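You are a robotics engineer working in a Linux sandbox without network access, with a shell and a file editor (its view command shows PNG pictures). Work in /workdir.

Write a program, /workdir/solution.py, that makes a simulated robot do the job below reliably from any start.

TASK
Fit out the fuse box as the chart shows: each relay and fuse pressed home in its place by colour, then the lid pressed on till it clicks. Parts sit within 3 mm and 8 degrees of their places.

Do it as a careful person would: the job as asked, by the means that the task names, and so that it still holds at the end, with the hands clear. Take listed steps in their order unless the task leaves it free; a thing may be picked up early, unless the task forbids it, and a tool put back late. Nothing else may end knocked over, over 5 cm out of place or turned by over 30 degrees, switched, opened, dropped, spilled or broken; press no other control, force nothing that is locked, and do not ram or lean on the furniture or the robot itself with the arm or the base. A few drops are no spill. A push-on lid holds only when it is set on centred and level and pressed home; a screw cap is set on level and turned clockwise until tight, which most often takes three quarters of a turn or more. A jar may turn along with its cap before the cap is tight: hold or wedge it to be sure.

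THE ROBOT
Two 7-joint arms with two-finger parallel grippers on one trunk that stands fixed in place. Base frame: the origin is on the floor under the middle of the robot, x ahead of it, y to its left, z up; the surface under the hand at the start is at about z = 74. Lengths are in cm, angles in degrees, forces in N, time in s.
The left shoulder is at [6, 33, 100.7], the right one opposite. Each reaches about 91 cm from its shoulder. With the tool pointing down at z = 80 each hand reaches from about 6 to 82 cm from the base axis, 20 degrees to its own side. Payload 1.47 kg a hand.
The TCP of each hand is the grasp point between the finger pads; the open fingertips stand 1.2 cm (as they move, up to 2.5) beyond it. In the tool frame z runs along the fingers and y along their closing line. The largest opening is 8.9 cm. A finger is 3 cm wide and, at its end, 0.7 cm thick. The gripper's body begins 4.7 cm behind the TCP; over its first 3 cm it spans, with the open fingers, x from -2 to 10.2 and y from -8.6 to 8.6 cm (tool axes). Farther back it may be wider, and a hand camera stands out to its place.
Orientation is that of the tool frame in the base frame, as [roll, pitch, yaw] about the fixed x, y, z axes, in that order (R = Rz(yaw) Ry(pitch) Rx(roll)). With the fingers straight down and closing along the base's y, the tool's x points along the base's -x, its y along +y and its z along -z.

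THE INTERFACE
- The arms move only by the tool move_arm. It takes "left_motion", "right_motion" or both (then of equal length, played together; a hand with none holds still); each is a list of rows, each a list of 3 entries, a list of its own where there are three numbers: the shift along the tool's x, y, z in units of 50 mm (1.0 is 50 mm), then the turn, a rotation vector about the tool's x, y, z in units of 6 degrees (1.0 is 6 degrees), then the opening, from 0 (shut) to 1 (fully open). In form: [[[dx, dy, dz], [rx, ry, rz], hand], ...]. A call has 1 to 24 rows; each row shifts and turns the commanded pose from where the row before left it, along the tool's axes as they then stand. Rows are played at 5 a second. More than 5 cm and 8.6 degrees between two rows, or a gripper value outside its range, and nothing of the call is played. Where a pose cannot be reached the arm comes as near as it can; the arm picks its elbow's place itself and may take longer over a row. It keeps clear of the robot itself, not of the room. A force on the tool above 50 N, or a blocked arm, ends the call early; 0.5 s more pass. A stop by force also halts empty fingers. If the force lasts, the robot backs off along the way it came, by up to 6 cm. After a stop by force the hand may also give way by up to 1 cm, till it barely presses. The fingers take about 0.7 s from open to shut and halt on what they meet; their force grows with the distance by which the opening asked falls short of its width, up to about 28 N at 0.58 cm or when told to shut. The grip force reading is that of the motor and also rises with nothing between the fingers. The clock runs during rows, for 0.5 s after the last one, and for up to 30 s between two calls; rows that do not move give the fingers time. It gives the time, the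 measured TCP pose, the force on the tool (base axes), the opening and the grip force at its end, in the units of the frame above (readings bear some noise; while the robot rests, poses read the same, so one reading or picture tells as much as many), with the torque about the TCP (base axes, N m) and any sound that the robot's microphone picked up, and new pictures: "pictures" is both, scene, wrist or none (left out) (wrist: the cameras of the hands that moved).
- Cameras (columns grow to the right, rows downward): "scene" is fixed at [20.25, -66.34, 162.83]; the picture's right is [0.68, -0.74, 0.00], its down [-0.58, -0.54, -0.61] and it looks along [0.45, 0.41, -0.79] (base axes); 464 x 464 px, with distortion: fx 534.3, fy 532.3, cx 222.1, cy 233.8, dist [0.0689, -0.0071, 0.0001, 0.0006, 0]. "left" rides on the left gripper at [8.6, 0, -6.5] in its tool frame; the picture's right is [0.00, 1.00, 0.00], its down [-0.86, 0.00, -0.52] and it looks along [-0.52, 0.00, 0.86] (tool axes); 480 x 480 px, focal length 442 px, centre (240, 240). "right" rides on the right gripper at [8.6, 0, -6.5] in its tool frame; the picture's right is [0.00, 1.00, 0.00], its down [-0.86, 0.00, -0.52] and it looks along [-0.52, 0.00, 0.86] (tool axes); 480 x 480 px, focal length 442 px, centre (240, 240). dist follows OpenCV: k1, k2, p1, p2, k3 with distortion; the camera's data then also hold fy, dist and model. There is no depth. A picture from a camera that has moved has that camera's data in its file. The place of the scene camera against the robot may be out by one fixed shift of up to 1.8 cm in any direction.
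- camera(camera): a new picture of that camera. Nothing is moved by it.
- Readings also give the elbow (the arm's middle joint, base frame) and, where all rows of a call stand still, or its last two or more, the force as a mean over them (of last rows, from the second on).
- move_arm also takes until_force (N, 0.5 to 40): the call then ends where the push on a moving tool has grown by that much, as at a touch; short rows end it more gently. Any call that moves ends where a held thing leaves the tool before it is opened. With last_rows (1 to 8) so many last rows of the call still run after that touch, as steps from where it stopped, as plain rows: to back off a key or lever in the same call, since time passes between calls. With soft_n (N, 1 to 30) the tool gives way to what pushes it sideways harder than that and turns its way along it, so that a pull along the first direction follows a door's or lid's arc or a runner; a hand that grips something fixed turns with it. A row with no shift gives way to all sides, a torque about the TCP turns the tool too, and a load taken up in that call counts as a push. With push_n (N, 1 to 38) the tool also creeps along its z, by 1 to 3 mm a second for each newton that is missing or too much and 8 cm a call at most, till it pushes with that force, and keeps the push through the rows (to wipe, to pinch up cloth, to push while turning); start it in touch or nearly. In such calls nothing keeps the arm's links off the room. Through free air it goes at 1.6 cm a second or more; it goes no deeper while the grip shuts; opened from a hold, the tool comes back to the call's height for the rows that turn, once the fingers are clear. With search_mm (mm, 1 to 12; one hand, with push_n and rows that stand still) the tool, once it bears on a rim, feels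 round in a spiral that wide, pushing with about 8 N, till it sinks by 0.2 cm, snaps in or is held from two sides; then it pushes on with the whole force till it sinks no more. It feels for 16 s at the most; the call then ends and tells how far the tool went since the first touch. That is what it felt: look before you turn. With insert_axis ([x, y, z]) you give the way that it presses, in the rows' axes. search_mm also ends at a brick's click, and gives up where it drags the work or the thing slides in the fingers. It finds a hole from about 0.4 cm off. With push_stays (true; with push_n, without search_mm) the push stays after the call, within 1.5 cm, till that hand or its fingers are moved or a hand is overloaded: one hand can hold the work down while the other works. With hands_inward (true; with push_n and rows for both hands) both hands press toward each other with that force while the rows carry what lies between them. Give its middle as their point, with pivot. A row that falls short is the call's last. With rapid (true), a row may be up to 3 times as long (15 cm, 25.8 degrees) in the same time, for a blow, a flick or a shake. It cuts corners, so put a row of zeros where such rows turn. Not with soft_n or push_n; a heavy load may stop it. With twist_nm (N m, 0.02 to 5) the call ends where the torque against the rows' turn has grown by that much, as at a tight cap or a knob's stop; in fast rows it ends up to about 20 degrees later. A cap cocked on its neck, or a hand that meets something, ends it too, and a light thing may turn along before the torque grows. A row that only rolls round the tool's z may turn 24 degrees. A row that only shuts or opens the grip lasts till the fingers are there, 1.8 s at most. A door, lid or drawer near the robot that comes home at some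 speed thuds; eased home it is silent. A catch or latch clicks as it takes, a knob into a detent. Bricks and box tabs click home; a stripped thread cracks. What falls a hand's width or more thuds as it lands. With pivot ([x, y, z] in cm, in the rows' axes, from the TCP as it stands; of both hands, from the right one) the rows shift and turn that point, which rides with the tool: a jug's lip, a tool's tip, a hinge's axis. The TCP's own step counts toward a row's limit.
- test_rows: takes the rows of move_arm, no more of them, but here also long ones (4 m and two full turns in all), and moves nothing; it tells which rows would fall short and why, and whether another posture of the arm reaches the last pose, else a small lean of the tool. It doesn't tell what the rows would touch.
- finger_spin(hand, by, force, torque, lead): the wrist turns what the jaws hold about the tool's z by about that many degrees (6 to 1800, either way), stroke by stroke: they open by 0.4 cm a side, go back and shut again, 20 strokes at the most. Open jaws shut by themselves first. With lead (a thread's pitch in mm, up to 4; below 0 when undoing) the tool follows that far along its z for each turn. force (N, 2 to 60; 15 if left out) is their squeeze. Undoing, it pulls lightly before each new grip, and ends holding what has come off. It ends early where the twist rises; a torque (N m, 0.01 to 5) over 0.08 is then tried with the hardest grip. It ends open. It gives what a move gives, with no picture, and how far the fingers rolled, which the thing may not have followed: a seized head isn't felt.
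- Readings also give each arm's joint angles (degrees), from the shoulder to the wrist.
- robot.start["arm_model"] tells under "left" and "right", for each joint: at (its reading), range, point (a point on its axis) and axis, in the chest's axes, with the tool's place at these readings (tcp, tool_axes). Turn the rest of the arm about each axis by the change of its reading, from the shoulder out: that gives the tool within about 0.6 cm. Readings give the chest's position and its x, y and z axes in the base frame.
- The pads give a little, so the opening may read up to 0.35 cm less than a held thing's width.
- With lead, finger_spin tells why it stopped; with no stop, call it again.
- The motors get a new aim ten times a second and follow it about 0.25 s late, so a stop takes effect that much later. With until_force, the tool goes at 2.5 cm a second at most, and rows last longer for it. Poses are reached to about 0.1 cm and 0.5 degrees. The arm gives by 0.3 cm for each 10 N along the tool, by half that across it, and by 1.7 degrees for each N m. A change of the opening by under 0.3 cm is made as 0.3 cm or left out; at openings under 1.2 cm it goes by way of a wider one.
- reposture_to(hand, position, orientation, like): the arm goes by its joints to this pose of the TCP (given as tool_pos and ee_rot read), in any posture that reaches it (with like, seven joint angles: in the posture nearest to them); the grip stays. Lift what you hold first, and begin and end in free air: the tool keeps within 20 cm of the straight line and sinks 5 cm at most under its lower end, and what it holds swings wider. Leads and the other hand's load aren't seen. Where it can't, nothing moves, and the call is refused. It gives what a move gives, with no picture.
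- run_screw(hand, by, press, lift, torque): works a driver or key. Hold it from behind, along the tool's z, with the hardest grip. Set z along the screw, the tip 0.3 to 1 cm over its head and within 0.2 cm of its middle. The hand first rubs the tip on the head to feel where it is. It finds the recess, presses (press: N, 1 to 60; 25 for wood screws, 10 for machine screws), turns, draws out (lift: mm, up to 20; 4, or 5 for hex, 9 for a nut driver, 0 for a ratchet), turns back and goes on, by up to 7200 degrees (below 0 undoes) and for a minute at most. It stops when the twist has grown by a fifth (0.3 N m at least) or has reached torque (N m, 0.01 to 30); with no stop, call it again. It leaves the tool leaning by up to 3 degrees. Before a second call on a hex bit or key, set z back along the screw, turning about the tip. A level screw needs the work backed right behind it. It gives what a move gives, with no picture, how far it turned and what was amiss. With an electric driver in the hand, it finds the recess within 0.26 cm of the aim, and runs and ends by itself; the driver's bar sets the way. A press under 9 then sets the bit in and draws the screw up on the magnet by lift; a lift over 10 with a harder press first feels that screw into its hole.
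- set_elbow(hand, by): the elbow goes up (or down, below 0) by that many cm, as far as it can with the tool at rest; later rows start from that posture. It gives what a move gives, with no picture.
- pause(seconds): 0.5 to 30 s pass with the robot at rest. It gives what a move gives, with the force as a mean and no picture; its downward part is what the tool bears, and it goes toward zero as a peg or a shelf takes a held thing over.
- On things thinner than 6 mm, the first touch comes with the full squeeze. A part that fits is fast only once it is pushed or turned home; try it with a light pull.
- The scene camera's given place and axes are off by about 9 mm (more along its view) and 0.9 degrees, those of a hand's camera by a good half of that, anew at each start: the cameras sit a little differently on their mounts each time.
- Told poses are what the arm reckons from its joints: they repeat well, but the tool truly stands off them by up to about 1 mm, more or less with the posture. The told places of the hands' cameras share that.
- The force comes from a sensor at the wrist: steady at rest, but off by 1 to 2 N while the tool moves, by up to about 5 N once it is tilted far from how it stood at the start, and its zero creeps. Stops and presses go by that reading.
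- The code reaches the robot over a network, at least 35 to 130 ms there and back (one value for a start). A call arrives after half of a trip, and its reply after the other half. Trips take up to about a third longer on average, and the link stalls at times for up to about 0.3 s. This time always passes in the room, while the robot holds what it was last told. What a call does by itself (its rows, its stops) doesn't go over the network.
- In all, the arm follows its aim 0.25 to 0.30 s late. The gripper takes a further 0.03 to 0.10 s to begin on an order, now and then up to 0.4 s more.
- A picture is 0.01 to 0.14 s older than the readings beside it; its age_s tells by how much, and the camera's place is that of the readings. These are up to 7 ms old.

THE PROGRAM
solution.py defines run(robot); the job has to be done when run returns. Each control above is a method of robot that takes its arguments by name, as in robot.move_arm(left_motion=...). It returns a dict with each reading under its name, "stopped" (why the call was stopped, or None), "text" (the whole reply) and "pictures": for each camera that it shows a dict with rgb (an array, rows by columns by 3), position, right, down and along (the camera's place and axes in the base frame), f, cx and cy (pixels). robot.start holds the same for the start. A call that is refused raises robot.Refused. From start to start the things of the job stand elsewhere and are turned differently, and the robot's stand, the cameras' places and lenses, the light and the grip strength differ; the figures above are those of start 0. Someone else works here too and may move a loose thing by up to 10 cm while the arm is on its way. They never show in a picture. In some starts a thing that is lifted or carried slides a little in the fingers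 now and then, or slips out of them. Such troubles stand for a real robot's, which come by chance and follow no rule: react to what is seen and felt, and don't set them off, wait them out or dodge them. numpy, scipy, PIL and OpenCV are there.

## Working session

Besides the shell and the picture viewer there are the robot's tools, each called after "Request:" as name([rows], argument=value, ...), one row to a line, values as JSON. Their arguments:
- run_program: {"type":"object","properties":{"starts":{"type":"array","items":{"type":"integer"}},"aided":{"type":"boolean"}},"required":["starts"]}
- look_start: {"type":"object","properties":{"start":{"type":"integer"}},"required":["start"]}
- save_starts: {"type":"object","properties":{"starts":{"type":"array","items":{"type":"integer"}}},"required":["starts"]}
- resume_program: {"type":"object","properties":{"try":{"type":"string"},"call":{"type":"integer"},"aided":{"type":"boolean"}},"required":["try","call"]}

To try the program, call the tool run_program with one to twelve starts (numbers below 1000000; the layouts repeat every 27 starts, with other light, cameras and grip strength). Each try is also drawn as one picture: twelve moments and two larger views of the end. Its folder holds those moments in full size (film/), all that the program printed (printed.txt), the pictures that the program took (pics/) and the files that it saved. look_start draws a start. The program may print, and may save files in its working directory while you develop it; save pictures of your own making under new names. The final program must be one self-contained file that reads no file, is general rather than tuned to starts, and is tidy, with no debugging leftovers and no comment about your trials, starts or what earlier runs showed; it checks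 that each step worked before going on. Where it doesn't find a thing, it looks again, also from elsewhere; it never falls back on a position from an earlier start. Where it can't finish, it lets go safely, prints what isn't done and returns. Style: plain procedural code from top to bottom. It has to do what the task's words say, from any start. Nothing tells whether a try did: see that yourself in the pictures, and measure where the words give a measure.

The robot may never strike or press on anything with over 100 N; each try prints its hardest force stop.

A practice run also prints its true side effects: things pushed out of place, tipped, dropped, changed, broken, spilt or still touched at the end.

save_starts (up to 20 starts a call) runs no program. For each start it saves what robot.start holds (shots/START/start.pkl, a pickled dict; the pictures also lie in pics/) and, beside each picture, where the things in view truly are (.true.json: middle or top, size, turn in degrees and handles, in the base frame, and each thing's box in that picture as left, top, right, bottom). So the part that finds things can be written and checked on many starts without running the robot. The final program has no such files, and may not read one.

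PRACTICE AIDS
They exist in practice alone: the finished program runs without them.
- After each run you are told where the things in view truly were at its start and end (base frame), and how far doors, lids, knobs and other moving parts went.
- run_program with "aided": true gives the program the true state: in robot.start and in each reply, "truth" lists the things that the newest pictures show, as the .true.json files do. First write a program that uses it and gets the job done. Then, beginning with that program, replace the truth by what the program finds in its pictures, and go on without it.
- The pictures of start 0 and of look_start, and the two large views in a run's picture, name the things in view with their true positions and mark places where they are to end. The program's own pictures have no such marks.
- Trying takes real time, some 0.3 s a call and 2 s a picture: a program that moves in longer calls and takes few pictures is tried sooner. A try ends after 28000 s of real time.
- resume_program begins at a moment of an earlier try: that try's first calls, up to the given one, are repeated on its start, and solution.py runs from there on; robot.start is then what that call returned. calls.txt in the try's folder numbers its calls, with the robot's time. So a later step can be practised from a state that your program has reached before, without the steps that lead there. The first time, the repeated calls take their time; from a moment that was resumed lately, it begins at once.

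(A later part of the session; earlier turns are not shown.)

```bash
cd /workdir && cat src/a_head.py src/b_geom.py src/c_arm.py
```

```text
"""Fits out a fuse box as its chart shows and presses the lid on.

Lengths are in cm and angles in degrees. A pose is a 4 x 4 matrix. A part's own frame lies in the
middle of the underside of its body, with z toward its top and x as the box's x once it is fitted.
"""
from contextlib import suppress
from functools import cache, partial
from itertools import product
from types import SimpleNamespace

import cv2
import numpy as np
from scipy.ndimage import gaussian_filter1d
from scipy.optimize import least_squares
from scipy.spatial.transform import Rotation

OTHER = {"left": "right", "right": "left"}
SIDE = {"left": 1, "right": -1}
FULL_OPENING = 8.9

# The box's frame lies in the middle of its top face, with x from the fuse rows to the relay row.
BOX_HEIGHT = 4.4
LID_SEAT = 3.15
PLACES = {f"R{i + 1}": (4.2, 7.5 - 5.0 * i) for i in range(4)}
PLACES.update({f"F{i + 6}": (-0.4, 5.4 - 3.6 * i) for i in range(4)})
PLACES.update({f"F{i + 1}": (-4.4, 7.2 - 3.6 * i) for i in range(5)})
# The printed outlines of a place's slots: x, y and the half lengths along x and y.
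OUTLINES = {"F": [(-0.824, 0, 0.5, 0.17), (0.824, 0, 0.5, 0.17)],
            "R": [(0.835, 0, 0.15, 0.41), (-0.8, 0, 0.41, 0.15), (0, 0.836, 0.41, 0.15), (0, -0.836, 0.41, 0.15)]}
SLOTS = np.array([(x + dx, y + dy, a, b) for name, (x, y) in PLACES.items() for dx, dy, a, b in OUTLINES[name[0]]])

# Shapes are lists of blocks, each given by two opposite corners.
BOX_BODY = [((-6.9, -10.7, -4.4), (6.9, 10.7, 0))]
BOX_PLATE = [((-8.2, -14, -4.4), (8.2, 14, -3.8))]
BOX_STUDS = [((1.6, 10.7, -3.4), (3.2, 12.4, -1.6)), ((1.3, -13, -3.7), (3.5, -10.7, -1.3))]
BOX_BOLTS = [((x - 0.7, y - 0.7, -3.8), (x + 0.7, y + 0.7, -3.2)) for x in (-7.05, 7.05) for y in (-12.95, 12.95)]
BOX_SHAPE = BOX_BODY + BOX_PLATE + BOX_STUDS + BOX_BOLTS
RACK_HEIGHT = 1.7
RACK_BODY = [((-4.5, -9.2, -1.7), (4.5, 9.2, 0))]
RACK_SHAPE = RACK_BODY + [((-0.9, -10.6, -1.7), (0.9, 10.6, -1.3))]
# The chart's frame lies in the middle of its lower edge, with x up its face.
CHART_SHAPE = [((0, -21.3, -9), (31, 21.3, 0))]
CHART_LEAN = 60.5
CHART_PLACES = {name: (15.25 + 1.56 * x, 1.56 * y, 0) for name, (x, y) in PLACES.items()}

# What the fingers take a thing by, and what stands out from that.
BODY = {"fuse": [((-1.44, -0.33, 0), (1.44, 0.33, 1.85)), ((-1.46, -0.445, 1.8), (1.46, 0.445, 2.16))],
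        "relay": [((-1.4, -1.4, 0), (1.4, 1.4, 2.55))],
        "lid": [((-0.8, -3.5, 0), (0.8, 3.5, 1.8))]}
BELOW = {"fuse": [((-1.23, -0.04, -1.27), (-0.42, 0.04, 0)), ((0.42, -0.04, -1.27), (1.23, 0.04, 0))],
         "relay": [((-1, -1, -1.15), (1, 1, 0))],
         "lid": [((-7.35, -11.15, -4.4), (7.35, 11.15, 0))]}
# How far the fingertips stay above an upright body's underside, and how poor a grip along x, y and z is.
GRIP_FOOT = {"fuse": 0.7, "relay": 0.6, "lid": 0.2}
GRIP_COST = {"fuse": (0, 0, 3), "relay": (0, 0, 3), "lid": (0, 1, 0)}
# About how many more grips it takes before a thing that rests so can go to its place.
STEPS_LEFT = {"fuse": {"flat": 0, "on end": 1, "upright": 0.5, "upside down": 1},
              "relay": {"upright": 0, "flat": 1, "upside down": 2}, "lid": {"upright": 0}}
# The families of colour that are told apart pixel by pixel, and the kinds of part in each.
FAMILIES = {"green": ["fuse"], "blue": ["fuse"], "yellow": ["fuse"], "red": ["fuse"], "purple": ["fuse"],
            "rust": ["fuse", "relay"], "plain": ["relay"]}
SHADES = ["black", "grey", "white"]


class Setback(Exception):
    """A step did not work, so that the things have to be looked at anew."""


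class Refusal(Setback):
    """The robot would not do a call, and nothing has moved."""


# ---------------------------------------------------------------- geometry

def shift(x, y, z):
    pose = np.eye(4)
    pose[:3, 3] = x, y, z
    return pose


def spin(rotation_vector):
    pose = np.eye(4)
    pose[:3, :3] = cv2.Rodrigues(np.radians(np.asarray(rotation_vector, float)))[0]
    return pose


def about_x(angle):
    return spin((angle, 0, 0))


def about_y(angle):
    return spin((0, angle, 0))


def about_z(angle):
    return spin((0, 0, angle))


def nudge(six):
    """The pose of three shifts and a rotation vector."""
    return shift(*six[:3]) @ spin(six[3:])


def raised(pose, height):
    return shift(0, 0, height) @ pose


def turned_about(point, rotation_vector):
    return shift(*point) @ spin(rotation_vector) @ shift(*-point)


def inverse(pose):
    return np.linalg.inv(pose)


def apply(pose, points):
    return np.asarray(points, float) @ pose[:3, :3].T + pose[:3, 3]


def turn_between(first, second):
    """The rotation vector that leads from one pose to the other, in the first one's axes."""
    return Rotation.from_matrix(first[:3, :3].T @ second[:3, :3]).as_rotvec(degrees=True)


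def heading(vector):
    return np.degrees(np.arctan2(vector[1], vector[0]))


def wrap(angle):
    return (angle + 180) % 360 - 180


def length(vector):
    return float(np.linalg.norm(vector))


def corners(block):
    return np.array(list(product(*zip(*block))), float)


def skin(block, spacing):
    """Points spread over the surface of a block."""
    low, high = np.array(block, float)
    lines = [np.linspace(a, b, int(np.ceil((b - a) / spacing)) + 1) for a, b in zip(low, high)]
    points = np.stack(np.meshgrid(*lines), -1).reshape(-1, 3)
    return points[((points == low) | (points == high)).any(1)]


def solids_of(pose, shape):
    """A shape at a pose, as clearance takes it: each block's middle pose and its half sizes."""
    return [(pose @ shift(*np.mean(block, 0)), np.ptp(block, axis=0) / 2) for block in shape]


def clearance(points, solids, ample=20.0):
    """The least distance from the points to the solids, up to an ample one; below zero for a point within one."""
    least, low, high = ample, points.min(0), points.max(0)
    for pose, half in solids:
        if (np.maximum(low - pose[:3, 3], pose[:3, 3] - high) - np.abs(pose[:3, :3]) @ half).max() > max(least, 0):
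            continue
        excess = np.abs((points - pose[:3, 3]) @ pose[:3, :3]) - half
        deepest = np.maximum(np.maximum(excess[:, 0], excess[:, 1]), excess[:, 2]).min()
        if deepest < least:
            least = min(least, deepest if deepest < 0 else np.sqrt((np.maximum(excess, 0) ** 2).sum(1).min()))
    return least


# ---------------------------------------------------------------- the arms' shape and reach

POINTING_DOWN = about_x(180)


def fingertip(opening):
    """How far the fingertips stand beyond the TCP; they swing on links 5.47 cm long."""
    return np.sqrt(5.47 ** 2 - (opening / 2 - 0.9) ** 2) - 2.95


def finger_shape(opening):
    """Both fingers: pad, its backing, knuckle and outer link."""
    y, z = opening / 2, fingertip(opening)
    one = [((-1.5, y, z - 4), (1.5, y + 0.7, z)), ((-1, y, z - 4), (1, y + 1.25, z - 0.9)),
           ((-1.5, y + 0.3, z - 7), (1.5, y + 1.9, z - 3.7)), ((-0.7, y + 1.9, z - 8), (0.7, y + 4.9, z - 5.2))]
    return one + [((a[0], -b[1], a[2]), (b[0], -a[1], b[2])) for a, b in one]


# The gripper's body, the wrist, the camera, its stalk and the case at the back.
HAND_SHAPE = [((-2.9, -5.4, -8), (2.9, 5.4, -4.7)), ((-4.3, -5.6, -24), (4.3, 5.6, -8)),
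              ((7.4, -1.6, -10), (11.1, 1.6, -5.7)), ((3.5, -0.8, -13), (8, 0.8, -8)),
              ((-6, -1.9, -12), (-3, 1.9, -7.7))]
HAND_SKIN = np.vstack([skin(block, 1.8) for block in HAND_SHAPE])


@cache
def finger_skin(opening, spacing=0.5):
    return np.vstack([skin(block, spacing * (1 if i % 4 < 2 else 2)) for i, block in enumerate(finger_shape(opening))])


def chain(job, hand, angles):
    """The tool's pose and each joint's point and axis at these joint angles."""
    model = job.arm_model[hand]
    pose, points, axes = job.chest, [], []
    for point, axis, change in zip(np.array(model["point"]), np.array(model["axis"]), angles - model["at"]):
        points.append(apply(pose, point))
        axes.append(pose[:3, :3] @ axis)
        joint = spin(axis * change)
        joint[:3, 3] = point - joint[:3, :3] @ point
        pose = pose @ joint
    tool = shift(*model["tcp"])
    tool[:3, :3] = np.transpose(model["tool_axes"])
    return pose @ tool, np.array(points), np.array(axes)


def shoulder(job, hand):
    return apply(job.chest, job.arm_model[hand]["point"][0])


def twist_of(job, hand, poses):
    """About the last joint's turn at tool poses: zero where the camera is on the side away from the shoulder."""
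    x, _, z, point = np.moveaxis(poses[..., :3, :], -1, 0)
    level_x = x + x[..., 2:] / (1.001 - z[..., 2:]) * (z - (0, 0, 1))
    return wrap(heading(level_x.T) - heading((point - 12 * z - shoulder(job, hand)).T)).T


def awkwardness(job, hand, poses):
    """A quick measure of how hard tool poses are for the arm; endless where they are out of the question."""
    z = poses[..., :3, 2]
    wrist = poses[..., :3, 3] - 24.7 * z
    to_wrist = wrist - shoulder(job, hand)
    stretch = np.hypot((to_wrist * z).sum(-1), np.linalg.norm(np.cross(to_wrist, z), axis=-1) - 7.6)
    leeway = np.min([(64 - stretch) / 2, (stretch - 22) / 6, (np.hypot(wrist[..., 0], wrist[..., 1]) - 27) / 8], 0)
    tilt, twist = np.degrees(np.arccos(np.clip(-z[..., 2], -1, 1))), np.abs(twist_of(job, hand, poses))
    return np.where((leeway < 0) | (tilt > 66) | (twist > 160), np.inf,
                    (tilt / 40) ** 2 + (twist / 130) ** 4 + twist / 500 + np.maximum(0, 1 - leeway))


def posture(job, hand, pose, easy=None):
    """Joint angles that reach the pose, near the easy ones or else with the elbow up; None if there are none."""
    if easy is None:
        bearing = heading(apply(pose, (0, 0, -24.7)) - shoulder(job, hand))
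        easy = np.array([-SIDE[hand] * bearing, 10, 0, 110, 0, 40, SIDE[hand] * twist_of(job, hand, pose)])
    stiffness = (0.004 * np.array([0.3, 0.05, 0.5, 0.05, 0.5, 0.05, 0.1])) ** 2
    angles = easy
    for step in range(45):
        reached, points, axes = chain(job, hand, angles)
        miss = np.r_[pose[:3, 3] - reached[:3, 3], reached[:3, :3] @ turn_between(reached, pose) / 2]
        slope = np.vstack([np.radians(np.cross(axes, reached[:3, 3] - points)).T, axes.T / 2])
        damping = 0.02 * 0.5 ** step + 2e-5 + 1e-3 * min(length(miss), 3)
        change = np.linalg.solve(slope.T @ slope + np.diag(stiffness + damping),
                                 slope.T @ miss + stiffness * (easy - angles))
        if length(miss) < 0.03 and step > 11 and np.abs(change).max() < 1:
            break
        change *= min(1, 25 / np.abs(change).max())
        angles = np.clip(angles + change, [-160, -100, -120, 28, -160, -75, -166], [160, 105, 120, 149, 160, 140, 166])
    return angles if length(miss) < 0.1 else None


def arm_clearance(job, hand, angles, solids):
    """The room that the elbow, the forearm and the wrist have."""
    points = chain(job, hand, angles)[1]
    return clearance(np.vstack([np.linspace(points[3], points[5], 6), points[6]]), solids) - 8


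def rest_pose(job, hand):
    return shift(34, 54 * SIDE[hand], job.table + 25) @ POINTING_DOWN


def can_reach(job, hand, pose):
    """Whether the arm can take this pose, with room for its links and for the other hand at rest."""
    if (awkwardness(job, hand, pose) == np.inf
            or clearance(apply(pose, HAND_SKIN), solids_of(rest_pose(job, OTHER[hand]), HAND_SHAPE)) < 6):
        return False
    angles = posture(job, hand, pose)
    return angles is not None and angles[3] < 147 and arm_clearance(job, hand, angles, obstacles(job)) > 1


def whim(job, tries):
    """A random cost that grows with the tries that a step has taken, so that it is tried in other ways."""
    return np.clip(tries - 1, 0, 3) * job.random.random()


def known_things(job):
    return job.loose + list(job.fitted.values())


def obstacles(job, but=None):
    """The solids of the table and of all that is known to be on it."""
    solids = [(shift(0, 0, job.table - 50), np.array([300, 300, 50]))]
    for pose, shape in ((job.box, BOX_SHAPE), (job.rack, RACK_SHAPE), (job.chart, CHART_SHAPE)):
        if pose is not None:
            solids += solids_of(pose, shape)
    for thing in known_things(job):
        if thing is not but:
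            solids += solids_of(thing.pose, thing.shape)
    return solids


# ---------------------------------------------------------------- moving

def command(job, control, **arguments):
    """Calls one of the robot's controls and keeps its readings."""
    try:
        reply = getattr(job.robot, control)(**arguments)
    except job.robot.Refused as refusal:
        raise Refusal(f"{control} was refused: {refusal}") from None
    job.readings.update(reply)
    job.clicked |= any(sound in str(reply.get("heard")) for sound in ("snap", "click"))
    if "left the tool" in str(reply.get("stopped")):
        raise Setback("a thing slipped out of the fingers")
    return reply


def tool_pose(job, hand):
    pose = shift(*job.readings[hand + "_tool_pos"])
    pose[:3, :3] = Rotation.from_euler("xyz", job.readings[hand + "_ee_rot"], degrees=True).as_matrix()
    return pose


def joint_angles(job, hand):
    return np.array(job.readings[hand + "_joint angles"])


def width(job, hand):
    return job.readings[hand + "_width"]


def play(job, hand, steps, **options):
    """Plays steps of a shift and a turn in the tool's axes, up to a stop."""
    rows = [[(np.array(move) / 5).tolist(), (np.array(turn) / 6).tolist(), job.opening[hand] / FULL_OPENING]
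            for move, turn in steps]
    for first in range(0, len(rows), 24):
        reply = command(job, "move_arm", **{hand + "_motion": rows[first:first + 24]}, **options)
        if reply["stopped"]:
            break
    return reply


STAND_STILL = [((0, 0, 0), (0, 0, 0))]


def set_opening(job, hand, opening):
    if opening != job.opening[hand]:
        job.opening[hand] = float(opening)
        play(job, hand, STAND_STILL * 2)


def glide(job, hand, goal, pace=2.0, **options):
    """Moves the tool along a straight line, by pace cm a row; tells whether it went unstopped."""
    start = tool_pose(job, hand)
    way, turn = goal[:3, 3] - start[:3, 3], turn_between(start, goal)
    count = int(max(length(way) / pace, length(turn) / 6)) + 1
    steps = [(way @ (start @ spin(turn * i / count))[:3, :3] / count, turn / count) for i in range(count)]
    return not play(job, hand, steps + STAND_STILL, **options)["stopped"]


def settle(job, hand, goal):
    """Takes out what a move has left of its way."""
    for _ in range(3):
        if length(tool_pose(job, hand)[:3, 3] - goal[:3, 3]) < 0.07:
            break
        glide(job, hand, goal, 0.5, until_force=8)
    if length(tool_pose(job, hand)[:3, 3] - goal[:3, 3]) > 0.3:
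        raise Setback(f"the {hand} hand did not get to its place")


def carried_skin(job, hand):
    """Points on the hand and on what it holds, in the tool's frame."""
    points = [HAND_SKIN, finger_skin(round(width(job, hand), 1), 1.0)]
    if job.held[hand]:
        points += [apply(job.held[hand].in_hand, skin(block, 1.5)) for block in job.held[hand].shape]
    return np.vstack(points)


def swing_is_clear(job, hand, first, last):
    """Whether the straight way between two postures keeps off everything and hardly dips."""
    points, solids = carried_skin(job, hand), obstacles(job)
    other_hand = solids_of(tool_pose(job, OTHER[hand]), HAND_SHAPE + finger_shape(width(job, OTHER[hand])))
    postures = np.linspace(first, last, int(np.abs(last - first).max() / 4) + 3)
    poses = np.array([chain(job, hand, angles)[0] for angles in postures])

    def room(pose):
        return clearance(apply(pose, points), solids + other_hand, 2.8)

    needed = max(0.6, min(room(poses[0]), room(poses[-1])) - 0.3)
    return (poses[:, 2, 3].min() > poses[[0, -1], 2, 3].min() - 3 and all(room(pose) > needed for pose in poses[1:])
            and all(arm_clearance(job, hand, angles, solids) > 0 for angles in postures[1::2]))


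def legs(job, hand, first, last, splits=2):
    """Postures that lead to the last one with the tool near the straight line; none if something is in between."""
    if swing_is_clear(job, hand, first, last):
        return [last]
    between = (first + last) / 2
    halfway = chain(job, hand, between)[0]
    halfway[:3, 3] = (chain(job, hand, first)[0] + chain(job, hand, last)[0])[:3, 3] / 2
    middle = posture(job, hand, raised(halfway, splits), between) if splits else None
    before = [] if middle is None else legs(job, hand, first, middle, splits - 1)
    after = before and legs(job, hand, middle, last, splits - 1)
    return after and before + after


def swing(job, hand, last):
    """Goes to a posture by the joints, in stages so short that the robot takes no detour; tells whether it could."""
    first = joint_angles(job, hand)
    for angles in np.linspace(first, last, int(np.abs(last - first).max() / 55) + 2)[1:]:
        pose = chain(job, hand, angles)[0]
        try:
            reply = command(job, "reposture_to", hand=hand, position=pose[:3, 3].tolist(), like=angles.tolist(),
                            orientation=Rotation.from_matrix(pose[:3, :3]).as_euler("xyz", degrees=True).tolist())
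        except Refusal:
            return False
        if reply["stopped"]:
            raise Setback(reply["stopped"])
    return True


def travel(job, hand, goal):
    """Goes to a pose in free air, by way of higher and nearer poses where something is in between."""
    last = posture(job, hand, goal)
    if last is None:
        raise Setback(f"a pose is out of the {hand} hand's reach")
    for up, back in ((0, 0), (4, 0), (8, 3), (13, 10), (18, 20)):
        above = [posture(job, hand, shift(-back * (pose[0, 3] > 55), 0, up) @ pose)
                 for pose in (tool_pose(job, hand), goal) if up]
        stops = [joint_angles(job, hand), *(angles for angles in above if angles is not None), last]
        route = [legs(job, hand, first, second) for first, second in zip(stops, stops[1:])]
        if all(route) and all(swing(job, hand, angles) for stretch in route for angles in stretch):
            return
    raise Setback(f"the {hand} hand has no clear way")


def park(job, hand):
    """Takes a hand out of the other one's way."""
    if length((tool_pose(job, hand) - rest_pose(job, hand))[:3, 3]) > 2:
        travel(job, hand, rest_pose(job, hand))
```

```bash
cd /workdir && cat src/d_cam.py
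```

```text
# ---------------------------------------------------------------- pictures

def told_camera(picture):
    pose = shift(*picture["position"])
    pose[:3, :3] = np.transpose([picture["right"], picture["down"], picture["along"]])
    return pose


def develop(view, tint=None):
    """Sorts the pixels into families of colour, with the table's wood as the reference for cast and brightness."""
    logs = np.log(cv2.GaussianBlur(view.rgb, (0, 0), 0.8) + 4)
    chroma = logs[..., :2] - logs[..., 1:]
    if tint is None:
        warmth = chroma.sum(2)
        tint = np.median(chroma[np.abs(warmth - np.percentile(warmth, 80)) < 0.1], 0)
    view.tint = tint
    wood = (np.abs(chroma - view.tint).max(2) < 0.08) & (view.rgb[..., 1] > 45)
    plenty = wood.mean() > 0.08
    redness, yellowness = np.moveaxis(chroma - (np.median(chroma[wood], 0) if plenty else view.tint), 2, 0)
    view.light = logs[..., 1] - (np.median(logs[wood, 1]) if plenty else np.log(110))
    view.red_light = view.light + redness
    hue = heading((redness + 0.21, yellowness + 0.27))
    strength = np.hypot(redness + 0.21, yellowness + 0.27)
    bluish = (hue > -160) & (hue < -88)
    view.masks = {
        "green": (hue > 110) & (strength > 0.35),
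        "blue": bluish & ((yellowness < -0.74) | ((yellowness < -0.5) & (view.light - yellowness > 0.42))),
        "navy": bluish & (strength > 0.3),
        "plate": bluish & (strength > 0.12) & (view.light < 0),
        "purple": (hue > -82) & (hue < -25) & (strength > 0.28),
        "red": (hue > -22) & (hue < 20) & (strength > 0.45),
        "rust": (hue > 20) & (hue < 62) & (redness - 0.35 * yellowness > 0.09) & (strength > 0.38),
        "yellow": (hue > 66) & (hue < 105) & (yellowness > 0.22),
        "pale": (strength < 0.18) & (view.light > -0.35),
        "dark": (strength < np.interp(view.light, (-1.5, -0.7), (0.4, 0.18))) & (view.light <= -0.35),
        "wood": np.hypot(redness, yellowness) < 0.12}
    view.masks["plain"] = view.masks["pale"] | view.masks["dark"]
    return view


def take_picture(job, hand):
    picture = command(job, "camera", camera=hand)["pictures"][hand]
    told = told_camera(picture)
    view = SimpleNamespace(hand=hand, rgb=np.asarray(picture["rgb"], np.float32), told=told,
                           pose=told @ job.mount[hand], focal=picture["f"],
                           middle=np.array([picture["cx"], picture["cy"]]) - 0.5,
                           tool=tool_pose(job, hand), opening=width(job, hand))
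    view.scale = pixels_per_cm(view, on_level(view, view.middle, job.table + 2))
    job.tint[hand] = develop(view, job.tint[hand]).tint
    return view


def project(view, points):
    local = (points - view.pose[:3, 3]) @ view.pose[:3, :3]
    return local[..., :2] / np.maximum(local[..., 2:], 0.5) * view.focal + view.middle


def on_level(view, pixel, height):
    """The point at this height that a pixel shows."""
    ray = view.pose[:3, :3] @ np.r_[(pixel - view.middle) / view.focal, 1]
    return view.pose[:3, 3] + ray * (height - view.pose[2, 3]) / min(ray[2], -0.05)


def sample(image, pixels):
    pixels = np.asarray(pixels, np.float32)
    return cv2.remap(image, pixels[..., 0], pixels[..., 1], cv2.INTER_LINEAR)


def in_picture(view, pixels, margin=2):
    return ((pixels > margin) & (pixels < np.array(view.rgb.shape[1::-1]) - 1 - margin)).all(-1)


def grid(half_x, half_y, step):
    """Points of a frame's xy plane, with x along the rows."""
    x, y = (np.arange(-round(half / step), round(half / step) + 1) * step for half in (half_x, half_y))
    return np.stack(np.meshgrid(x, y, [0], indexing="ij"), -1)[:, :, 0]


def silhouette(view, pose, shape, grow=0.0):
    mask = np.zeros(view.rgb.shape[:2], np.uint8)
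    for low, high in shape:
        pixels = project(view, apply(pose, corners((np.subtract(low, grow), np.add(high, grow)))))
        cv2.fillConvexPoly(mask, cv2.convexHull(np.round(pixels * 8).astype(np.int32)), 1, shift=3)
    return mask > 0


def pixels_per_cm(view, point):
    return view.focal / max((point - view.pose[:3, 3]) @ view.pose[:3, 2], 5)


def disc(size):
    return cv2.getStructuringElement(cv2.MORPH_ELLIPSE, (int(size / 2) * 2 + 1,) * 2)


def tidied(mask, gap, strand):
    """The mask with gaps up to one size in pixels filled, and then without strands up to the other size."""
    filled = cv2.morphologyEx(mask.astype(np.uint8), cv2.MORPH_CLOSE, disc(gap))
    return cv2.morphologyEx(filled, cv2.MORPH_OPEN, disc(strand)) > 0


def own_fingers(view):
    return silhouette(view, view.tool, [block for i, block in enumerate(finger_shape(view.opening)) if i % 4 < 3], 0.2)


def rim(view, pose, shape):
    """Points of a shape along its outline in a picture, and the outline's outward directions there."""
    points, normals = [], []
    for block in shape:
        ends = corners(block)
        pixels = project(view, apply(pose, ends))
        ring = cv2.convexHull(pixels.astype(np.float32), returnPoints=False).ravel()
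        for first, second in zip(ring, np.roll(ring, -1)):
            side = pixels[second] - pixels[first]
            normal = np.array([side[1], -side[0]]) / max(length(side), 1e-6)
            count = int(min(length(side) / 3, 24))
            for share in 0.05 + 0.9 * (np.arange(count) + 0.5) / max(count, 1):
                points.append(ends[first] + share * (ends[second] - ends[first]))
                normals.append(normal * np.sign(normal @ (pixels[first] - pixels.mean(0))))
    points, normals = np.reshape(points, (-1, 3)), np.reshape(normals, (-1, 2))
    outside = project(view, apply(pose, points)) + 2.5 * normals
    keep = in_picture(view, outside, 4)
    keep[keep] = ~silhouette(view, pose, shape)[tuple(np.round(outside[keep]).astype(int).T[::-1])]
    return points[keep], normals[keep]


def fit_outline(view, mask, pose, shape, pivot, freedom, reach):
    """Moves a shape onto the mask's sharp edges; gives its pose and the share of its outline that lies on them.

    freedom holds the likely size of each shift and turn in the pivot's axes; reach is the way, in
    pixels, that is searched at first.
    """
    def moved(values):
        return pivot @ nudge(values * freedom) @ inverse(pivot) @ pose

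    def misfit(values):
        return np.r_[((project(view, apply(moved(values), points)) - found) * normals).sum(1)[clear], values]

    values, share = np.zeros(6), 0.0
    for span in (reach, reach / 2, reach / 4, 2):
        points, normals = rim(view, moved(values), shape)
        pixels = project(view, apply(moved(values), points))
        if len(points) < 6:
            return pose, 0.0
        offsets = np.arange(-2 * int(span) - 6, 2 * int(span) + 7) / 2
        lines = pixels[:, None] + normals[:, None] * offsets[:, None]
        leaving = -gaussian_filter1d(sample(mask.astype(np.float32), lines), 5, 1, order=1, mode="nearest")
        sharp = np.linalg.norm(gaussian_filter1d(sample(view.rgb, lines), 1.5, 1, order=1), axis=2)
        best = (leaving * (sharp + 0.3)).argmax(1)
        found, clear = lines[np.arange(len(best)), best], leaving[np.arange(len(best)), best] > 0.04
        fit = least_squares(misfit, values, loss="cauchy", f_scale=max(1.0, span / 3), xtol=1e-3)
        values, share = fit.x, (np.abs(fit.fun[:-6]) < 1.6).sum() / len(points)
    return moved(values), share


def viewpoints(job, hand, target, distance, slants=(0, 12, 24, 36, 48), toward=None):
    """Tool poses from which the hand's camera looks at the target, the steep and easy ones first."""
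    points = np.vstack([HAND_SKIN, finger_skin(0, 1.0), finger_skin(FULL_OPENING, 1.0)])
    solids, found = obstacles(job), []
    for slant, roll in product(slants, range(0, 360, 30)):
        for side in np.radians(range(0, 360, 45) if slant else [0]):
            camera = (shift(*target) @ spin((slant * np.cos(side), slant * np.sin(side), 0)) @ about_z(roll)
                      @ POINTING_DOWN @ shift(0, 0, -distance))
            pose = camera @ inverse(job.camera_on_tool[hand])
            if toward is None or abs(wrap(heading(camera[:3, 2]) - toward)) < 30:
                found.append((awkwardness(job, hand, pose) + slant / 12 + whim(job, job.setbacks), pose))
    for cost, pose in sorted(found, key=lambda entry: entry[0]):
        if cost < np.inf and clearance(apply(pose, points), solids) > 2:
            yield pose


def look_from(job, hand, pose):
    park(job, OTHER[hand])
    travel(job, hand, pose)
    job.opening[hand] = FULL_OPENING
    play(job, hand, STAND_STILL)
    return take_picture(job, hand)


def look_at(job, hands, target, distance, **choice):
    """A picture of the target by the first of these hands that can take one."""
    for hand, farther in product(hands, (0, 5, 12)):
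        for pose in viewpoints(job, hand, target, distance + farther, **choice):
            if can_reach(job, hand, pose):
                return look_from(job, hand, pose)
    raise Setback("a place cannot be looked at")
```

```bash
cd /workdir && cat src/e_parts.py
```

```text
# ---------------------------------------------------------------- finding fuses and relays

# The ways in which a fuse can rest: how it is turned, and how unlikely that is.
FUSE_RESTS = {"flat": (about_x(87), 0), "upright": (np.eye(4), 0), "on end": (about_y(90), 0.8),
              "upside down": (about_x(180), 0.8)}
# For each way in which a relay can rest, the turns that are tried and those that leave its outline much the same.
RELAY_RESTS = {
    "flat": ([about_z(yaw) @ about_x(90) for yaw in range(0, 180, 6)], [about_y(turn) for turn in range(0, 360, 90)]),
    "upright": ([about_z(yaw) for yaw in range(0, 90, 6)], [about_z(turn) for turn in range(0, 360, 90)]),
    "upside down": ([about_z(yaw) @ about_x(180) for yaw in range(0, 90, 6)], [np.eye(4)]),
    "askew": ([about_z(yaw) @ about_x(lean) @ about_z(roll)
               for yaw, lean, roll in product(range(0, 360, 10), (20, 33, 45), (0, 22, 45, 68))],
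              [about_x(turn) for turn in range(0, 360, 90)] + [about_y(90), about_y(-90)])}
# The middles of a cube's twelve ridges, and points along each.
RIDGES = np.array([np.roll((0, a, b), axis) for axis, a, b in product(range(3), (-1, 1), (-1, 1))])
RIDGE_POINTS = RIDGES[:, None] + (RIDGES == 0)[:, None] * np.linspace(-0.85, 0.85, 8)[:, None]
# Where the two lines of print lie on a relay's top.
WORDS = cv2.GaussianBlur(sum((np.abs(grid(1.15, 1.15, 0.05) - (x, 0, 0)) < (half_x, half_y, 1)).all(2)
                             for x, half_x, half_y in ((0.38, 0.26, 1), (-0.62, 0.17, 0.85))).astype(np.float32),
                         (0, 0), 1.5)


def bounds(shape):
    return np.min(shape, (0, 1)), np.max(shape, (0, 1))


@cache
def middle_of(kind):
    return np.mean(bounds(BODY[kind]), 0)


def spot_of(thing):
    return apply(thing.pose, middle_of(thing.kind))


def lowest(pose, shape):
    return min(apply(pose, corners(block))[:, 2].min() for block in shape)


def resting(kind, turn, spot, level):
    """The pose of a thing that rests at this level, turned so, with its body's middle over the spot."""
    x, y = np.subtract(spot[:2], apply(turn, middle_of(kind))[:2])
    return shift(x, y, level - lowest(turn, BODY[kind] + BELOW[kind])) @ turn


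def is_over(point, pose, shape, margin=0.0):
    return pose is not None and (np.abs(apply(inverse(pose), point)[:2]) < bounds(shape)[1][:2] + margin).all()


def lies_on_box(job, thing):
    return is_over(spot_of(thing), job.box, BOX_BODY)


def new_thing(kind, colour, pose, rest, **more):
    return SimpleNamespace(kind=kind, colour=colour, pose=pose, rest=rest, shape=BODY[kind] + BELOW[kind], **more)


def placed(job, view, pixel, kind, turn):
    """The pose of a part that is turned so and rests where a pixel shows it: on the table, the rack or the box."""
    pose = resting(kind, turn, (0, 0), 0)
    above, level = apply(pose, middle_of(kind))[2], job.table
    for holder, shape in ((job.box, BOX_PLATE), (job.rack, RACK_BODY), (job.box, BOX_BODY)):
        top = holder[2, 3] + bounds(shape)[1][2]
        if is_over(on_level(view, pixel, top + above), holder, shape):
            level = top
    return shift(*on_level(view, pixel, level + above)[:2], level) @ pose


def cut_out(view, pixel, radius):
    """The part of a picture around a pixel, and the slice that it takes up."""
    left, top = np.maximum(np.subtract(pixel, radius), 0).astype(int)
    window = np.s_[top:int(pixel[1] + radius), left:int(pixel[0] + radius)]
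    return SimpleNamespace(rgb=view.rgb[window], pose=view.pose, focal=view.focal, scale=view.scale,
                           middle=view.middle - (left, top)), window


def best_of(fits):
    """The fit with the highest score, of the convincing ones if there are any: those have a quality over one."""
    return max(fits, key=lambda fit: (fit.quality > 1, fit.score))


def fuse_likeness(view, body, metal, pose):
    """How well a pose explains the pixels of a fuse's colour and those of bare metal, in square cm."""
    inside = silhouette(view, pose, BODY["fuse"])
    blades = silhouette(view, pose, BELOW["fuse"]) & ~inside
    return (2 * body[inside].sum() - inside.sum() + metal[blades].sum()) / view.scale ** 2


def first_fuse_poses(job, view, pixel, rest):
    """Poses, turned all round, of a fuse that rests in this way; an upright one stands in the rack or the box."""
    if rest != "upright":
        return [placed(job, view, pixel, "fuse", about_z(yaw) @ FUSE_RESTS[rest][0]) for yaw in range(0, 360, 15)]
    for holder, shape in ((job.rack, RACK_BODY), (job.box, BOX_BODY)):
        spot = on_level(view, pixel, holder[2, 3] + 1.2)
        if is_over(spot, holder, shape):
            return [shift(*spot[:2], holder[2, 3]) @ about_z(heading(holder[:, 0]))]
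    return []


def fit_fuse(job, view, pixel, body, metal):
    """The best account of a fuse at a pixel, from the pixels of its colour."""
    near, window = cut_out(view, pixel, 5 * view.scale)
    rate, fits = partial(fuse_likeness, near, body[window], metal[window]), []
    for rest, (_, unlikely) in FUSE_RESTS.items():
        guesses = first_fuse_poses(job, view, pixel, rest)
        for _ in range(2 if rest == "flat" else bool(guesses)):
            pose = max(guesses, key=rate)
            guesses = [other for other in guesses if other[:3, 2] @ pose[:3, 2] < 0.6]
            for reach in (0.6, 0.25):
                pivot = shift(*apply(pose, middle_of("fuse")))
                pose, share = fit_outline(near, body[window], pose, BODY["fuse"], pivot, (0.5, 0.5, 0, 0, 0, 15),
                                          reach * view.scale)
                pose = max((turned_about(apply(pose, middle_of("fuse")), (0, 0, yaw)) @ pose
                            for yaw in (0, 90, 180, 270)), key=rate)
            score = rate(pose) + 2 * share - unlikely
            fits.append(SimpleNamespace(kind="fuse", score=score, rest=rest, pose=pose, share=share,
                                        quality=min(share / 0.4, score / (1 if rest == "upright" else 2.5))))
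    return best_of(fits)


def edge_field(job, view, family):
    """The edges that may be a relay's, weak and strong alike, each as the cosine and sine of twice its direction."""
    logs = np.log(cv2.GaussianBlur(view.rgb, (0, 0), 0.9) + 12)
    slope = (cv2.Sobel(logs, -1, 1, 0) + 1j * cv2.Sobel(logs, -1, 0, 1)) / 8
    field = (slope ** 2).mean(2) / ((np.abs(slope) ** 2).mean(2) + 0.03 ** 2)
    grooves = cv2.morphologyEx(view.light.astype(np.float32), cv2.MORPH_BLACKHAT, disc(0.5 * view.scale)) > 0.4
    foreign = [view.masks[other] for other in FAMILIES if other not in ("plain", family)]
    foreign.append(grooves & silhouette(view, job.rack, [((-4.4, -9, 0), (4.4, 9, 0))]))
    field[(cv2.dilate(np.any(foreign, 0).astype(np.uint8), disc(5)) > 0) | accounted_for(job, view)] = 0
    return np.dstack([field.real, field.imag]).astype(np.float32)


def trace(view, edges, poses, reach, step):
    """Shifts poses of a relay about; gives the largest share of its ridges that lies on edges, and that pose."""
    half, moves, best = np.ptp(BODY["relay"][0], axis=0) / 2, grid(reach, reach, step).reshape(-1, 3), (-1, None)
    for pose in poses:
        spot = apply(pose, middle_of("relay"))
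        shown = (RIDGES * ((view.pose[:3, 3] - spot) @ pose[:3, :3]) > half).any(1)
        pixels = project(view, apply(pose, middle_of("relay") + half * RIDGE_POINTS[shown]))
        runs = (pixels[:, -1] - pixels[:, 0]) @ (1, 1j)
        wanted = np.repeat(-runs ** 2 / np.abs(runs) / np.abs(runs).sum(), pixels.shape[1]) / pixels.shape[1]
        found = sample(edges, pixels.reshape(-1, 2) + (project(view, spot + moves) - project(view, spot))[:, None])
        shares = found[..., 0] @ wanted.real + found[..., 1] @ wanted.imag
        if shares.max() > best[0]:
            best = shares.max(), shift(*moves[shares.argmax()]) @ pose
    return best


def words_match(view, pose):
    """How well a relay's top shows its two lines of print the right way up."""
    face = sample(view.rgb[..., 1], project(view, apply(pose @ shift(0, 0, 2.55), grid(1.15, 1.15, 0.05))))
    ink = cv2.GaussianBlur(np.abs(face - np.median(face)), (0, 0), 4, sigmaY=1)
    return float(np.mean((ink - ink.mean()) * (WORDS - WORDS.mean())) / WORDS.std() / (ink.std() + 1.5))


def relay_likeness(view, busy, pose):
    """How well a pose explains where edges crowd: they do at a relay's pins and print, but not on its sides."""
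    eye = apply(inverse(pose), view.pose[:3, 3])
    marked = silhouette(view, pose, BELOW["relay"])
    if eye[2] > 0:
        marked &= ~silhouette(view, pose, BODY["relay"], 0.12)
    if eye[2] > 4:
        marked |= silhouette(view, pose, [((-1, -1, 2.55), (1, 1, 2.55))])
    nearest_side = about_z(90 * round(heading(eye) / 90))
    plain = silhouette(view, pose @ nearest_side, [((1.4, -1, 0.4), (1.4, 1, 2.15))])
    plain &= eye @ nearest_side[:3, 0] > 0.6 * length(eye)
    return ((busy[marked] - 0.3).sum() - 0.5 * busy[plain].sum()) / view.scale ** 2


def fit_relay(job, view, pixel, edges, reach=1.5):
    """The best account of a relay near a pixel, from the picture's edges."""
    soft, fits = cv2.GaussianBlur(edges, (0, 0), 0.07 * view.scale), []
    busy = np.linalg.norm(edges, axis=2) * ~view.masks["wood"]
    for rest, (turns, twins) in RELAY_RESTS.items():
        if rest == "askew" and (view.scale < 15 or max(fit.share for fit in fits) > 0.6):
            break
        rough = trace(view, soft, [placed(job, view, pixel, "relay", turn) for turn in turns], reach, 0.15)[1]
        play_room = (-1, 0, 1) if rest == "askew" else (0,)
        for twin in twins:
            pose = rough @ shift(*middle_of("relay")) @ twin @ shift(*-middle_of("relay"))
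            for step in (1.5, 1, 0.5, 0.25):
                spot = apply(pose, middle_of("relay"))
                nearby = [shift(*(view.pose[:3, 3] - spot) * 0.03 * step * nearer)
                          @ turned_about(spot, 2.5 * step * np.array(turn)) @ pose
                          for nearer, *turn in product(play_room, play_room, play_room, (-1, 0, 1))]
                pose = trace(view, soft, nearby, 0.15 * step, 0.05 * step)[1]
            supported = placed(job, view, project(view, apply(pose, middle_of("relay"))), "relay", pose)
            pose = supported if rest == "askew" and supported[2, 3] > pose[2, 3] else pose
            share = trace(view, edges, [pose], 0, 1)[0] - 0.08 * (rest == "askew")
            score = 5 * share + relay_likeness(view, busy, pose)
            if rest == "upright":
                score += 4 * words_match(view, pose) - 1
            fits.append(SimpleNamespace(kind="relay", score=score, rest=rest, pose=pose, share=share,
                                        quality=min(share / 0.33, score / 2)))
    return best_of(fits)


def accounted_for(job, view):
    """The pixels of the fingers, the chart, the lid and the fitted parts."""
    taken = own_fingers(view) | silhouette(view, job.chart, [((1.4, -21, -0.3), (31, 21, 0))], 0.4)
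    for thing in list(job.fitted.values()) + [thing for thing in job.loose if thing.kind == "lid"]:
        taken |= silhouette(view, thing.pose, thing.shape if thing.kind == "lid" else BODY[thing.kind], 0.25)
    return taken


def part_masks(job, view):
    """For each family of colour the pixels that may belong to a loose part, and those of known surroundings."""
    box, rack = partial(silhouette, view, job.box), partial(silhouette, view, job.rack)
    taken = accounted_for(job, view)
    masks = {family: view.masks[family] & ~taken for family in FAMILIES}
    masks["blue"] |= view.masks["navy"] & ~taken & ~box(BOX_SHAPE, 0.5)
    masks["red"] &= ~box(BOX_STUDS, 0.2)
    masks["plain"] &= ~(view.masks["plate"] & box(BOX_PLATE, 0.3)) & ~box(BOX_BOLTS)
    masks["plain"] &= ~box(BOX_BODY + BOX_STUDS, 0.25) | view.masks["pale"]
    masks["plain"] &= ~rack(RACK_SHAPE, 0.15) | view.masks["dark"]
    masks["known"] = view.masks["wood"] | taken | box(BOX_SHAPE) | rack(RACK_SHAPE)
    return masks


def may_be(view, family, kind, pixels):
    """Whether pixels are not too light or too dark for this kind: rust is orange on a fuse and brown on a relay."""
    bright = np.percentile(view.red_light[pixels], 70)
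    return family != "rust" or (bright > -0.05 if kind == "fuse" else bright < 0.2)


def colour_name(family, kind, shade):
    if family == "rust":
        return "orange" if kind == "fuse" else "brown"
    return SHADES[np.searchsorted((-0.3, 0.42), shade)] if family == "plain" else family


def new_part(view, family, fit):
    """The part that a fit stands for. Print must not lighten a black relay, nor shadows darken a white one."""
    middling, bright = np.percentile(view.light[silhouette(view, fit.pose, BODY[fit.kind], -0.1)], (50, 75))
    shade, sight = middling if middling < -0.3 else bright, fit.pose[:3, 3] - view.pose[:3, 3]
    return new_thing(fit.kind, colour_name(family, fit.kind, shade), fit.pose, fit.rest, family=family, shade=shade,
                     doubt=(length(sight) + 2 * length(sight[:2])) / fit.share)


def find_parts(job, view, quality=1.0):
    """The loose fuses and relays that stand out in a picture by their colour, and fit with this quality."""
    masks, scale, parts = part_masks(job, view), view.scale, []
    metal = np.where(masks["plain"] & view.masks["pale"], 1.0, -1.0 * ~view.masks["pale"])
    for family, kinds in FAMILIES.items():
        gap, thick = (1.2, 0.35) if "fuse" in kinds else (0.5, 1.4)
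        body = tidied(tidied(masks[family], 0, 2 * ("relay" in kinds)), gap * scale, thick * scale)
        left = body.copy()
        for _ in range(10):
            depth = cv2.distanceTransform(np.pad(left, 1).astype(np.uint8), cv2.DIST_L2, 3)[1:-1, 1:-1]
            if depth.max() < 0.6 * thick * scale:
                break
            pixels, pixel = np.argwhere(left)[:, ::-1], np.array(cv2.minMaxLoc(depth)[3])
            for _ in range(4):
                near = pixels[np.linalg.norm(pixels - pixel, axis=1) < 2 * scale]
                pixel = near.mean(0)
            patch = tuple(near.T[::-1])
            left[patch] = False
            likely = [kind for kind in kinds if may_be(view, family, kind, patch)]
            if depth.max() > 3 * scale or not likely:
                labels = cv2.connectedComponents(body.astype(np.uint8))[1]
                left &= labels != labels[patch][0]
            elif in_picture(view, near, 0.3 * scale).all():
                fits = [fit_fuse(job, view, pixel, body, metal) if kind == "fuse" else
                        fit_relay(job, view, pixel, edge_field(job, view, family)) for kind in likely]
                fit = max(fits, key=lambda fit: (body[silhouette(view, fit.pose, BODY[fit.kind])] - 0.5).sum())
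                inside, around = (silhouette(view, fit.pose, BODY[fit.kind], grow) for grow in (0.2, 3))
                if (fit.quality > quality and left[inside].sum() + len(near) > 0.25 * inside.sum()
                        and masks["known"][around].mean() > 0.6 * quality):
                    left &= ~inside
                    parts.append(new_part(view, family, fit))
    return parts


def camouflage(job, colour):
    """The pose and the shape of the thing on which a black, grey or white relay does not stand out."""
    return (job.box, BOX_BODY) if colour == "black" else (job.rack, RACK_BODY)


def find_camouflaged(job, view, colour, quality):
    """A list with the relay that a picture's edges show on the box or on the rack, if there is one."""
    holder, shape = camouflage(job, colour)
    edges, corner = edge_field(job, view, "plain"), bounds(shape)[1]
    edges[silhouette(view, holder, shape, 0.3) & ~silhouette(view, holder, [(-corner, corner)], -0.3)] = 0
    spots = product(*(np.linspace(-half, half, int(half / 2.1) + 2) for half in corner[:2] - 2.1), [1.4])
    fits = [fit_relay(job, view, pixel, edges, 2.1) for pixel in project(view, apply(holder, list(spots)))
            if in_picture(view, pixel, view.scale)]
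    fits = [fit for fit in fits if fit.quality > quality and in_picture(view, project(view, fit.pose[:3, 3]))
            and view.masks["plain"][silhouette(view, fit.pose, BODY["relay"])].mean() > 0.75]
    return [new_part(view, "plain", best_of(fits))] if fits else []


def shows_well(job, view, thing):
    """Whether a picture would show this thing clearly if it were where it is thought to be."""
    spot = spot_of(thing)
    sight = np.linspace(spot, view.pose[:3, 3], 40)[1:]
    return (in_picture(view, project(view, spot), 3 * pixels_per_cm(view, spot))
            and length((sight[-1] - spot)[:2]) < 0.6 * (sight[-1] - spot)[2]
            and not (own_fingers(view) & silhouette(view, thing.pose, thing.shape, 0.3)).any()
            and clearance(sight, obstacles(job, thing)) > 0.5)


def note_parts(job, seen):
    """Enters parts in the list of loose ones, where they were not seen better before."""
    for part in seen:
        same = [old for old in job.loose if length((spot_of(old) - spot_of(part))[:2]) < 1.6 and old.kind != "lid"
                and (old.family == part.family or part.kind == old.kind == "relay")]
        if all(old.doubt > part.doubt for old in same):
            job.loose = [old for old in job.loose if all(old is not twin for twin in same)] + [part]
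    plain = sorted((part for part in job.loose if part.family == "plain"), key=lambda part: part.shade)
    wanted = [colour for colour in SHADES if all(part.colour != colour for part in job.fitted.values())]
    if len(plain) == len(wanted):
        for part, colour in zip(plain, wanted):
            part.colour = colour


# ---------------------------------------------------------------- finding the large things

TABLE_MAP = grid(50, 85, 0.5) + (65, -10, 0)


def find_on_table(views, level, parts):
    """The score and the pose of a thing, given as families of colour with the shapes that they fill.

    Each entry of parts has the family, the half sizes of its area and of the hole in that, and a weight.
    """
    maps = {family: np.zeros(TABLE_MAP.shape[:2], np.float32) for family, *_ in parts}
    count = np.full(TABLE_MAP.shape[:2], 1e-3, np.float32)
    for view in views:
        pixels = project(view, TABLE_MAP + (0, 0, level))
        shown = sample((~own_fingers(view)).astype(np.float32), pixels)
        count += shown
        for family in maps:
            maps[family] += shown * sample(view.masks[family].astype(np.float32), pixels)
    best = (0, None)
    for yaw in range(-90, 90, 3):
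        spread, scores = np.abs(apply(about_z(-yaw), grid(17, 17, 0.5)))[..., :2], 0
        for family, outer, inner, weight in parts:
            area = ((spread < outer).all(2) & ~(spread < inner).all(2)).astype(np.float32)
            scores = scores + weight * cv2.filter2D(maps[family] / count, -1, area / area.sum())
        if scores.max() > best[0]:
            best = scores.max(), shift(*TABLE_MAP.reshape(-1, 3)[scores.argmax()][:2], level) @ about_z(yaw)
    return best


def find_box(job, views):
    score, pose = find_on_table(views, job.table + BOX_HEIGHT, [
        ("dark", (6.5, 10.3), 0, 1), ("dark", (8.5, 12.5), (7.3, 11.2), -0.5),
        ("plate", (7, 13), (7, 11), 0.7), ("yellow", (3, 5), 0, -4)])
    return pose if score > 0.8 else None


def find_lid(job, views):
    score, pose = find_on_table(views, job.table + 4.4, [
        ("dark", (7.3, 11.1), (1.5, 4), 1), ("dark", (9, 13), (7.8, 11.6), -0.5), ("yellow", (2.5, 5), 0, 3)])
    return pose if score > 1.15 else None


def blobs(mask):
    """The area and the middle of each patch of a mask that is more than a speck, the largest first."""
    rings = cv2.findContours(mask.astype(np.uint8), cv2.RETR_EXTERNAL, cv2.CHAIN_APPROX_NONE)[0]
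    moments = sorted((cv2.moments(cv2.convexHull(ring)) for ring in rings), key=lambda sums: -sums["m00"])
    return [(sums["m00"], np.array([sums["m10"], sums["m01"]]) / sums["m00"]) for sums in moments if sums["m00"] > 200]


def fit_lid(job, steep, slanted):
    """The lid as two pictures of its handle show it, or None; if it lies high, it lies askew on something."""
    rough, handle = find_lid(job, [steep]), tidied(steep.masks["yellow"], 5, 5)
    firsts, seconds = blobs(handle), blobs(tidied(slanted.masks["yellow"], 5, 5))
    if rough is None or not firsts or not seconds:
        return None
    first, level = firsts[0][1], rough[2, 3] + middle_of("lid")[2]
    miss, lift = min((length(on_level(steep, first, level + lift) - on_level(slanted, second, level + lift)), lift)
                     for (_, second), lift in product(seconds, np.arange(0, 9, 0.1)))
    is_askew = lift > 0.7
    pose = shift(*on_level(steep, first, level + lift * is_askew) - middle_of("lid")) @ about_z(heading(rough[:, 0]))
    pose, share = fit_outline(steep, handle, pose, BODY["lid"], pose, (1, 1, 0, 10 * is_askew, 10 * is_askew, 10), 16)
    if miss > 1.5 or share < 0.3:
        return None
    levelled = shift(*apply(pose, middle_of("lid")) - middle_of("lid")) @ about_z(heading(pose[:, 1]) - 90)
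    return new_thing("lid", "black", levelled, "askew" if is_askew else "upright", family=None)


def find_rack(job, views):
    score, pose = find_on_table(views, job.table + RACK_HEIGHT, [
        ("pale", (4.5, 9.2), 0, 1), ("pale", (6.5, 11.2), (4.9, 9.6), -1.5), ("wood", (6.5, 11.2), (4.9, 9.6), 0.3)])
    return pose if score > 0.55 else None


def read_chart(job, view):
    """The chart's pose and the colour that it shows at each place, or None."""
    coloured = np.any([view.masks[family] for family, kinds in FAMILIES.items() if "fuse" in kinds], 0)
    marks = np.array([middle for area, middle in blobs(tidied(coloured, 9, 5)) if area < 4000])
    drawn = apply(about_y(-CHART_LEAN), [point for name, point in CHART_PLACES.items() if name[0] == "F"])
    row = apply(about_y(-CHART_LEAN), CHART_PLACES["F3"])

    def misses(values):
        off = project(view, apply(shift(*values[:2], job.table) @ about_z(values[2]), drawn))[:, None] - marks
        return off[np.arange(len(drawn)), np.linalg.norm(off, axis=2).argmin(1)].ravel()

    if len(marks) < len(drawn):
        return None
    guesses = []
    for first, last in product([on_level(view, mark, job.table + row[2]) for mark in marks], repeat=2):
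        yaw = heading(first - last) - 90
        guesses.append((*((first + last) / 2 - apply(about_z(yaw), row))[:2], yaw))
    fit = least_squares(misses, min(guesses, key=lambda guess: length(misses(guess))))
    chart, colours = shift(*fit.x[:2], job.table) @ about_z(fit.x[2]) @ about_y(-CHART_LEAN), {}
    if np.abs(fit.fun).max() > 10:
        return None
    shades = {}
    for name, point in CHART_PLACES.items():
        kind = kind_at(name)
        field = grid(1.9, 0.7 if kind == "fuse" else 1.9, 0.1).reshape(-1, 3)
        pixels = project(view, apply(chart, field + point))
        if not in_picture(view, pixels).all():
            return None
        patch = tuple(np.round(pixels).astype(int).T[::-1])
        family = max((family for family in FAMILIES if kind in FAMILIES[family]),
                     key=lambda family: view.masks[family][patch].sum())
        colours[name] = colour_name(family, kind, 0)
        if family == "plain":
            shades[name] = np.median(view.light[patch])
    colours.update(zip(sorted(shades, key=shades.get), SHADES))
    return chart, colours


def kind_at(place):
    return {"F": "fuse", "R": "relay", "l": "lid"}[place[0]]
```

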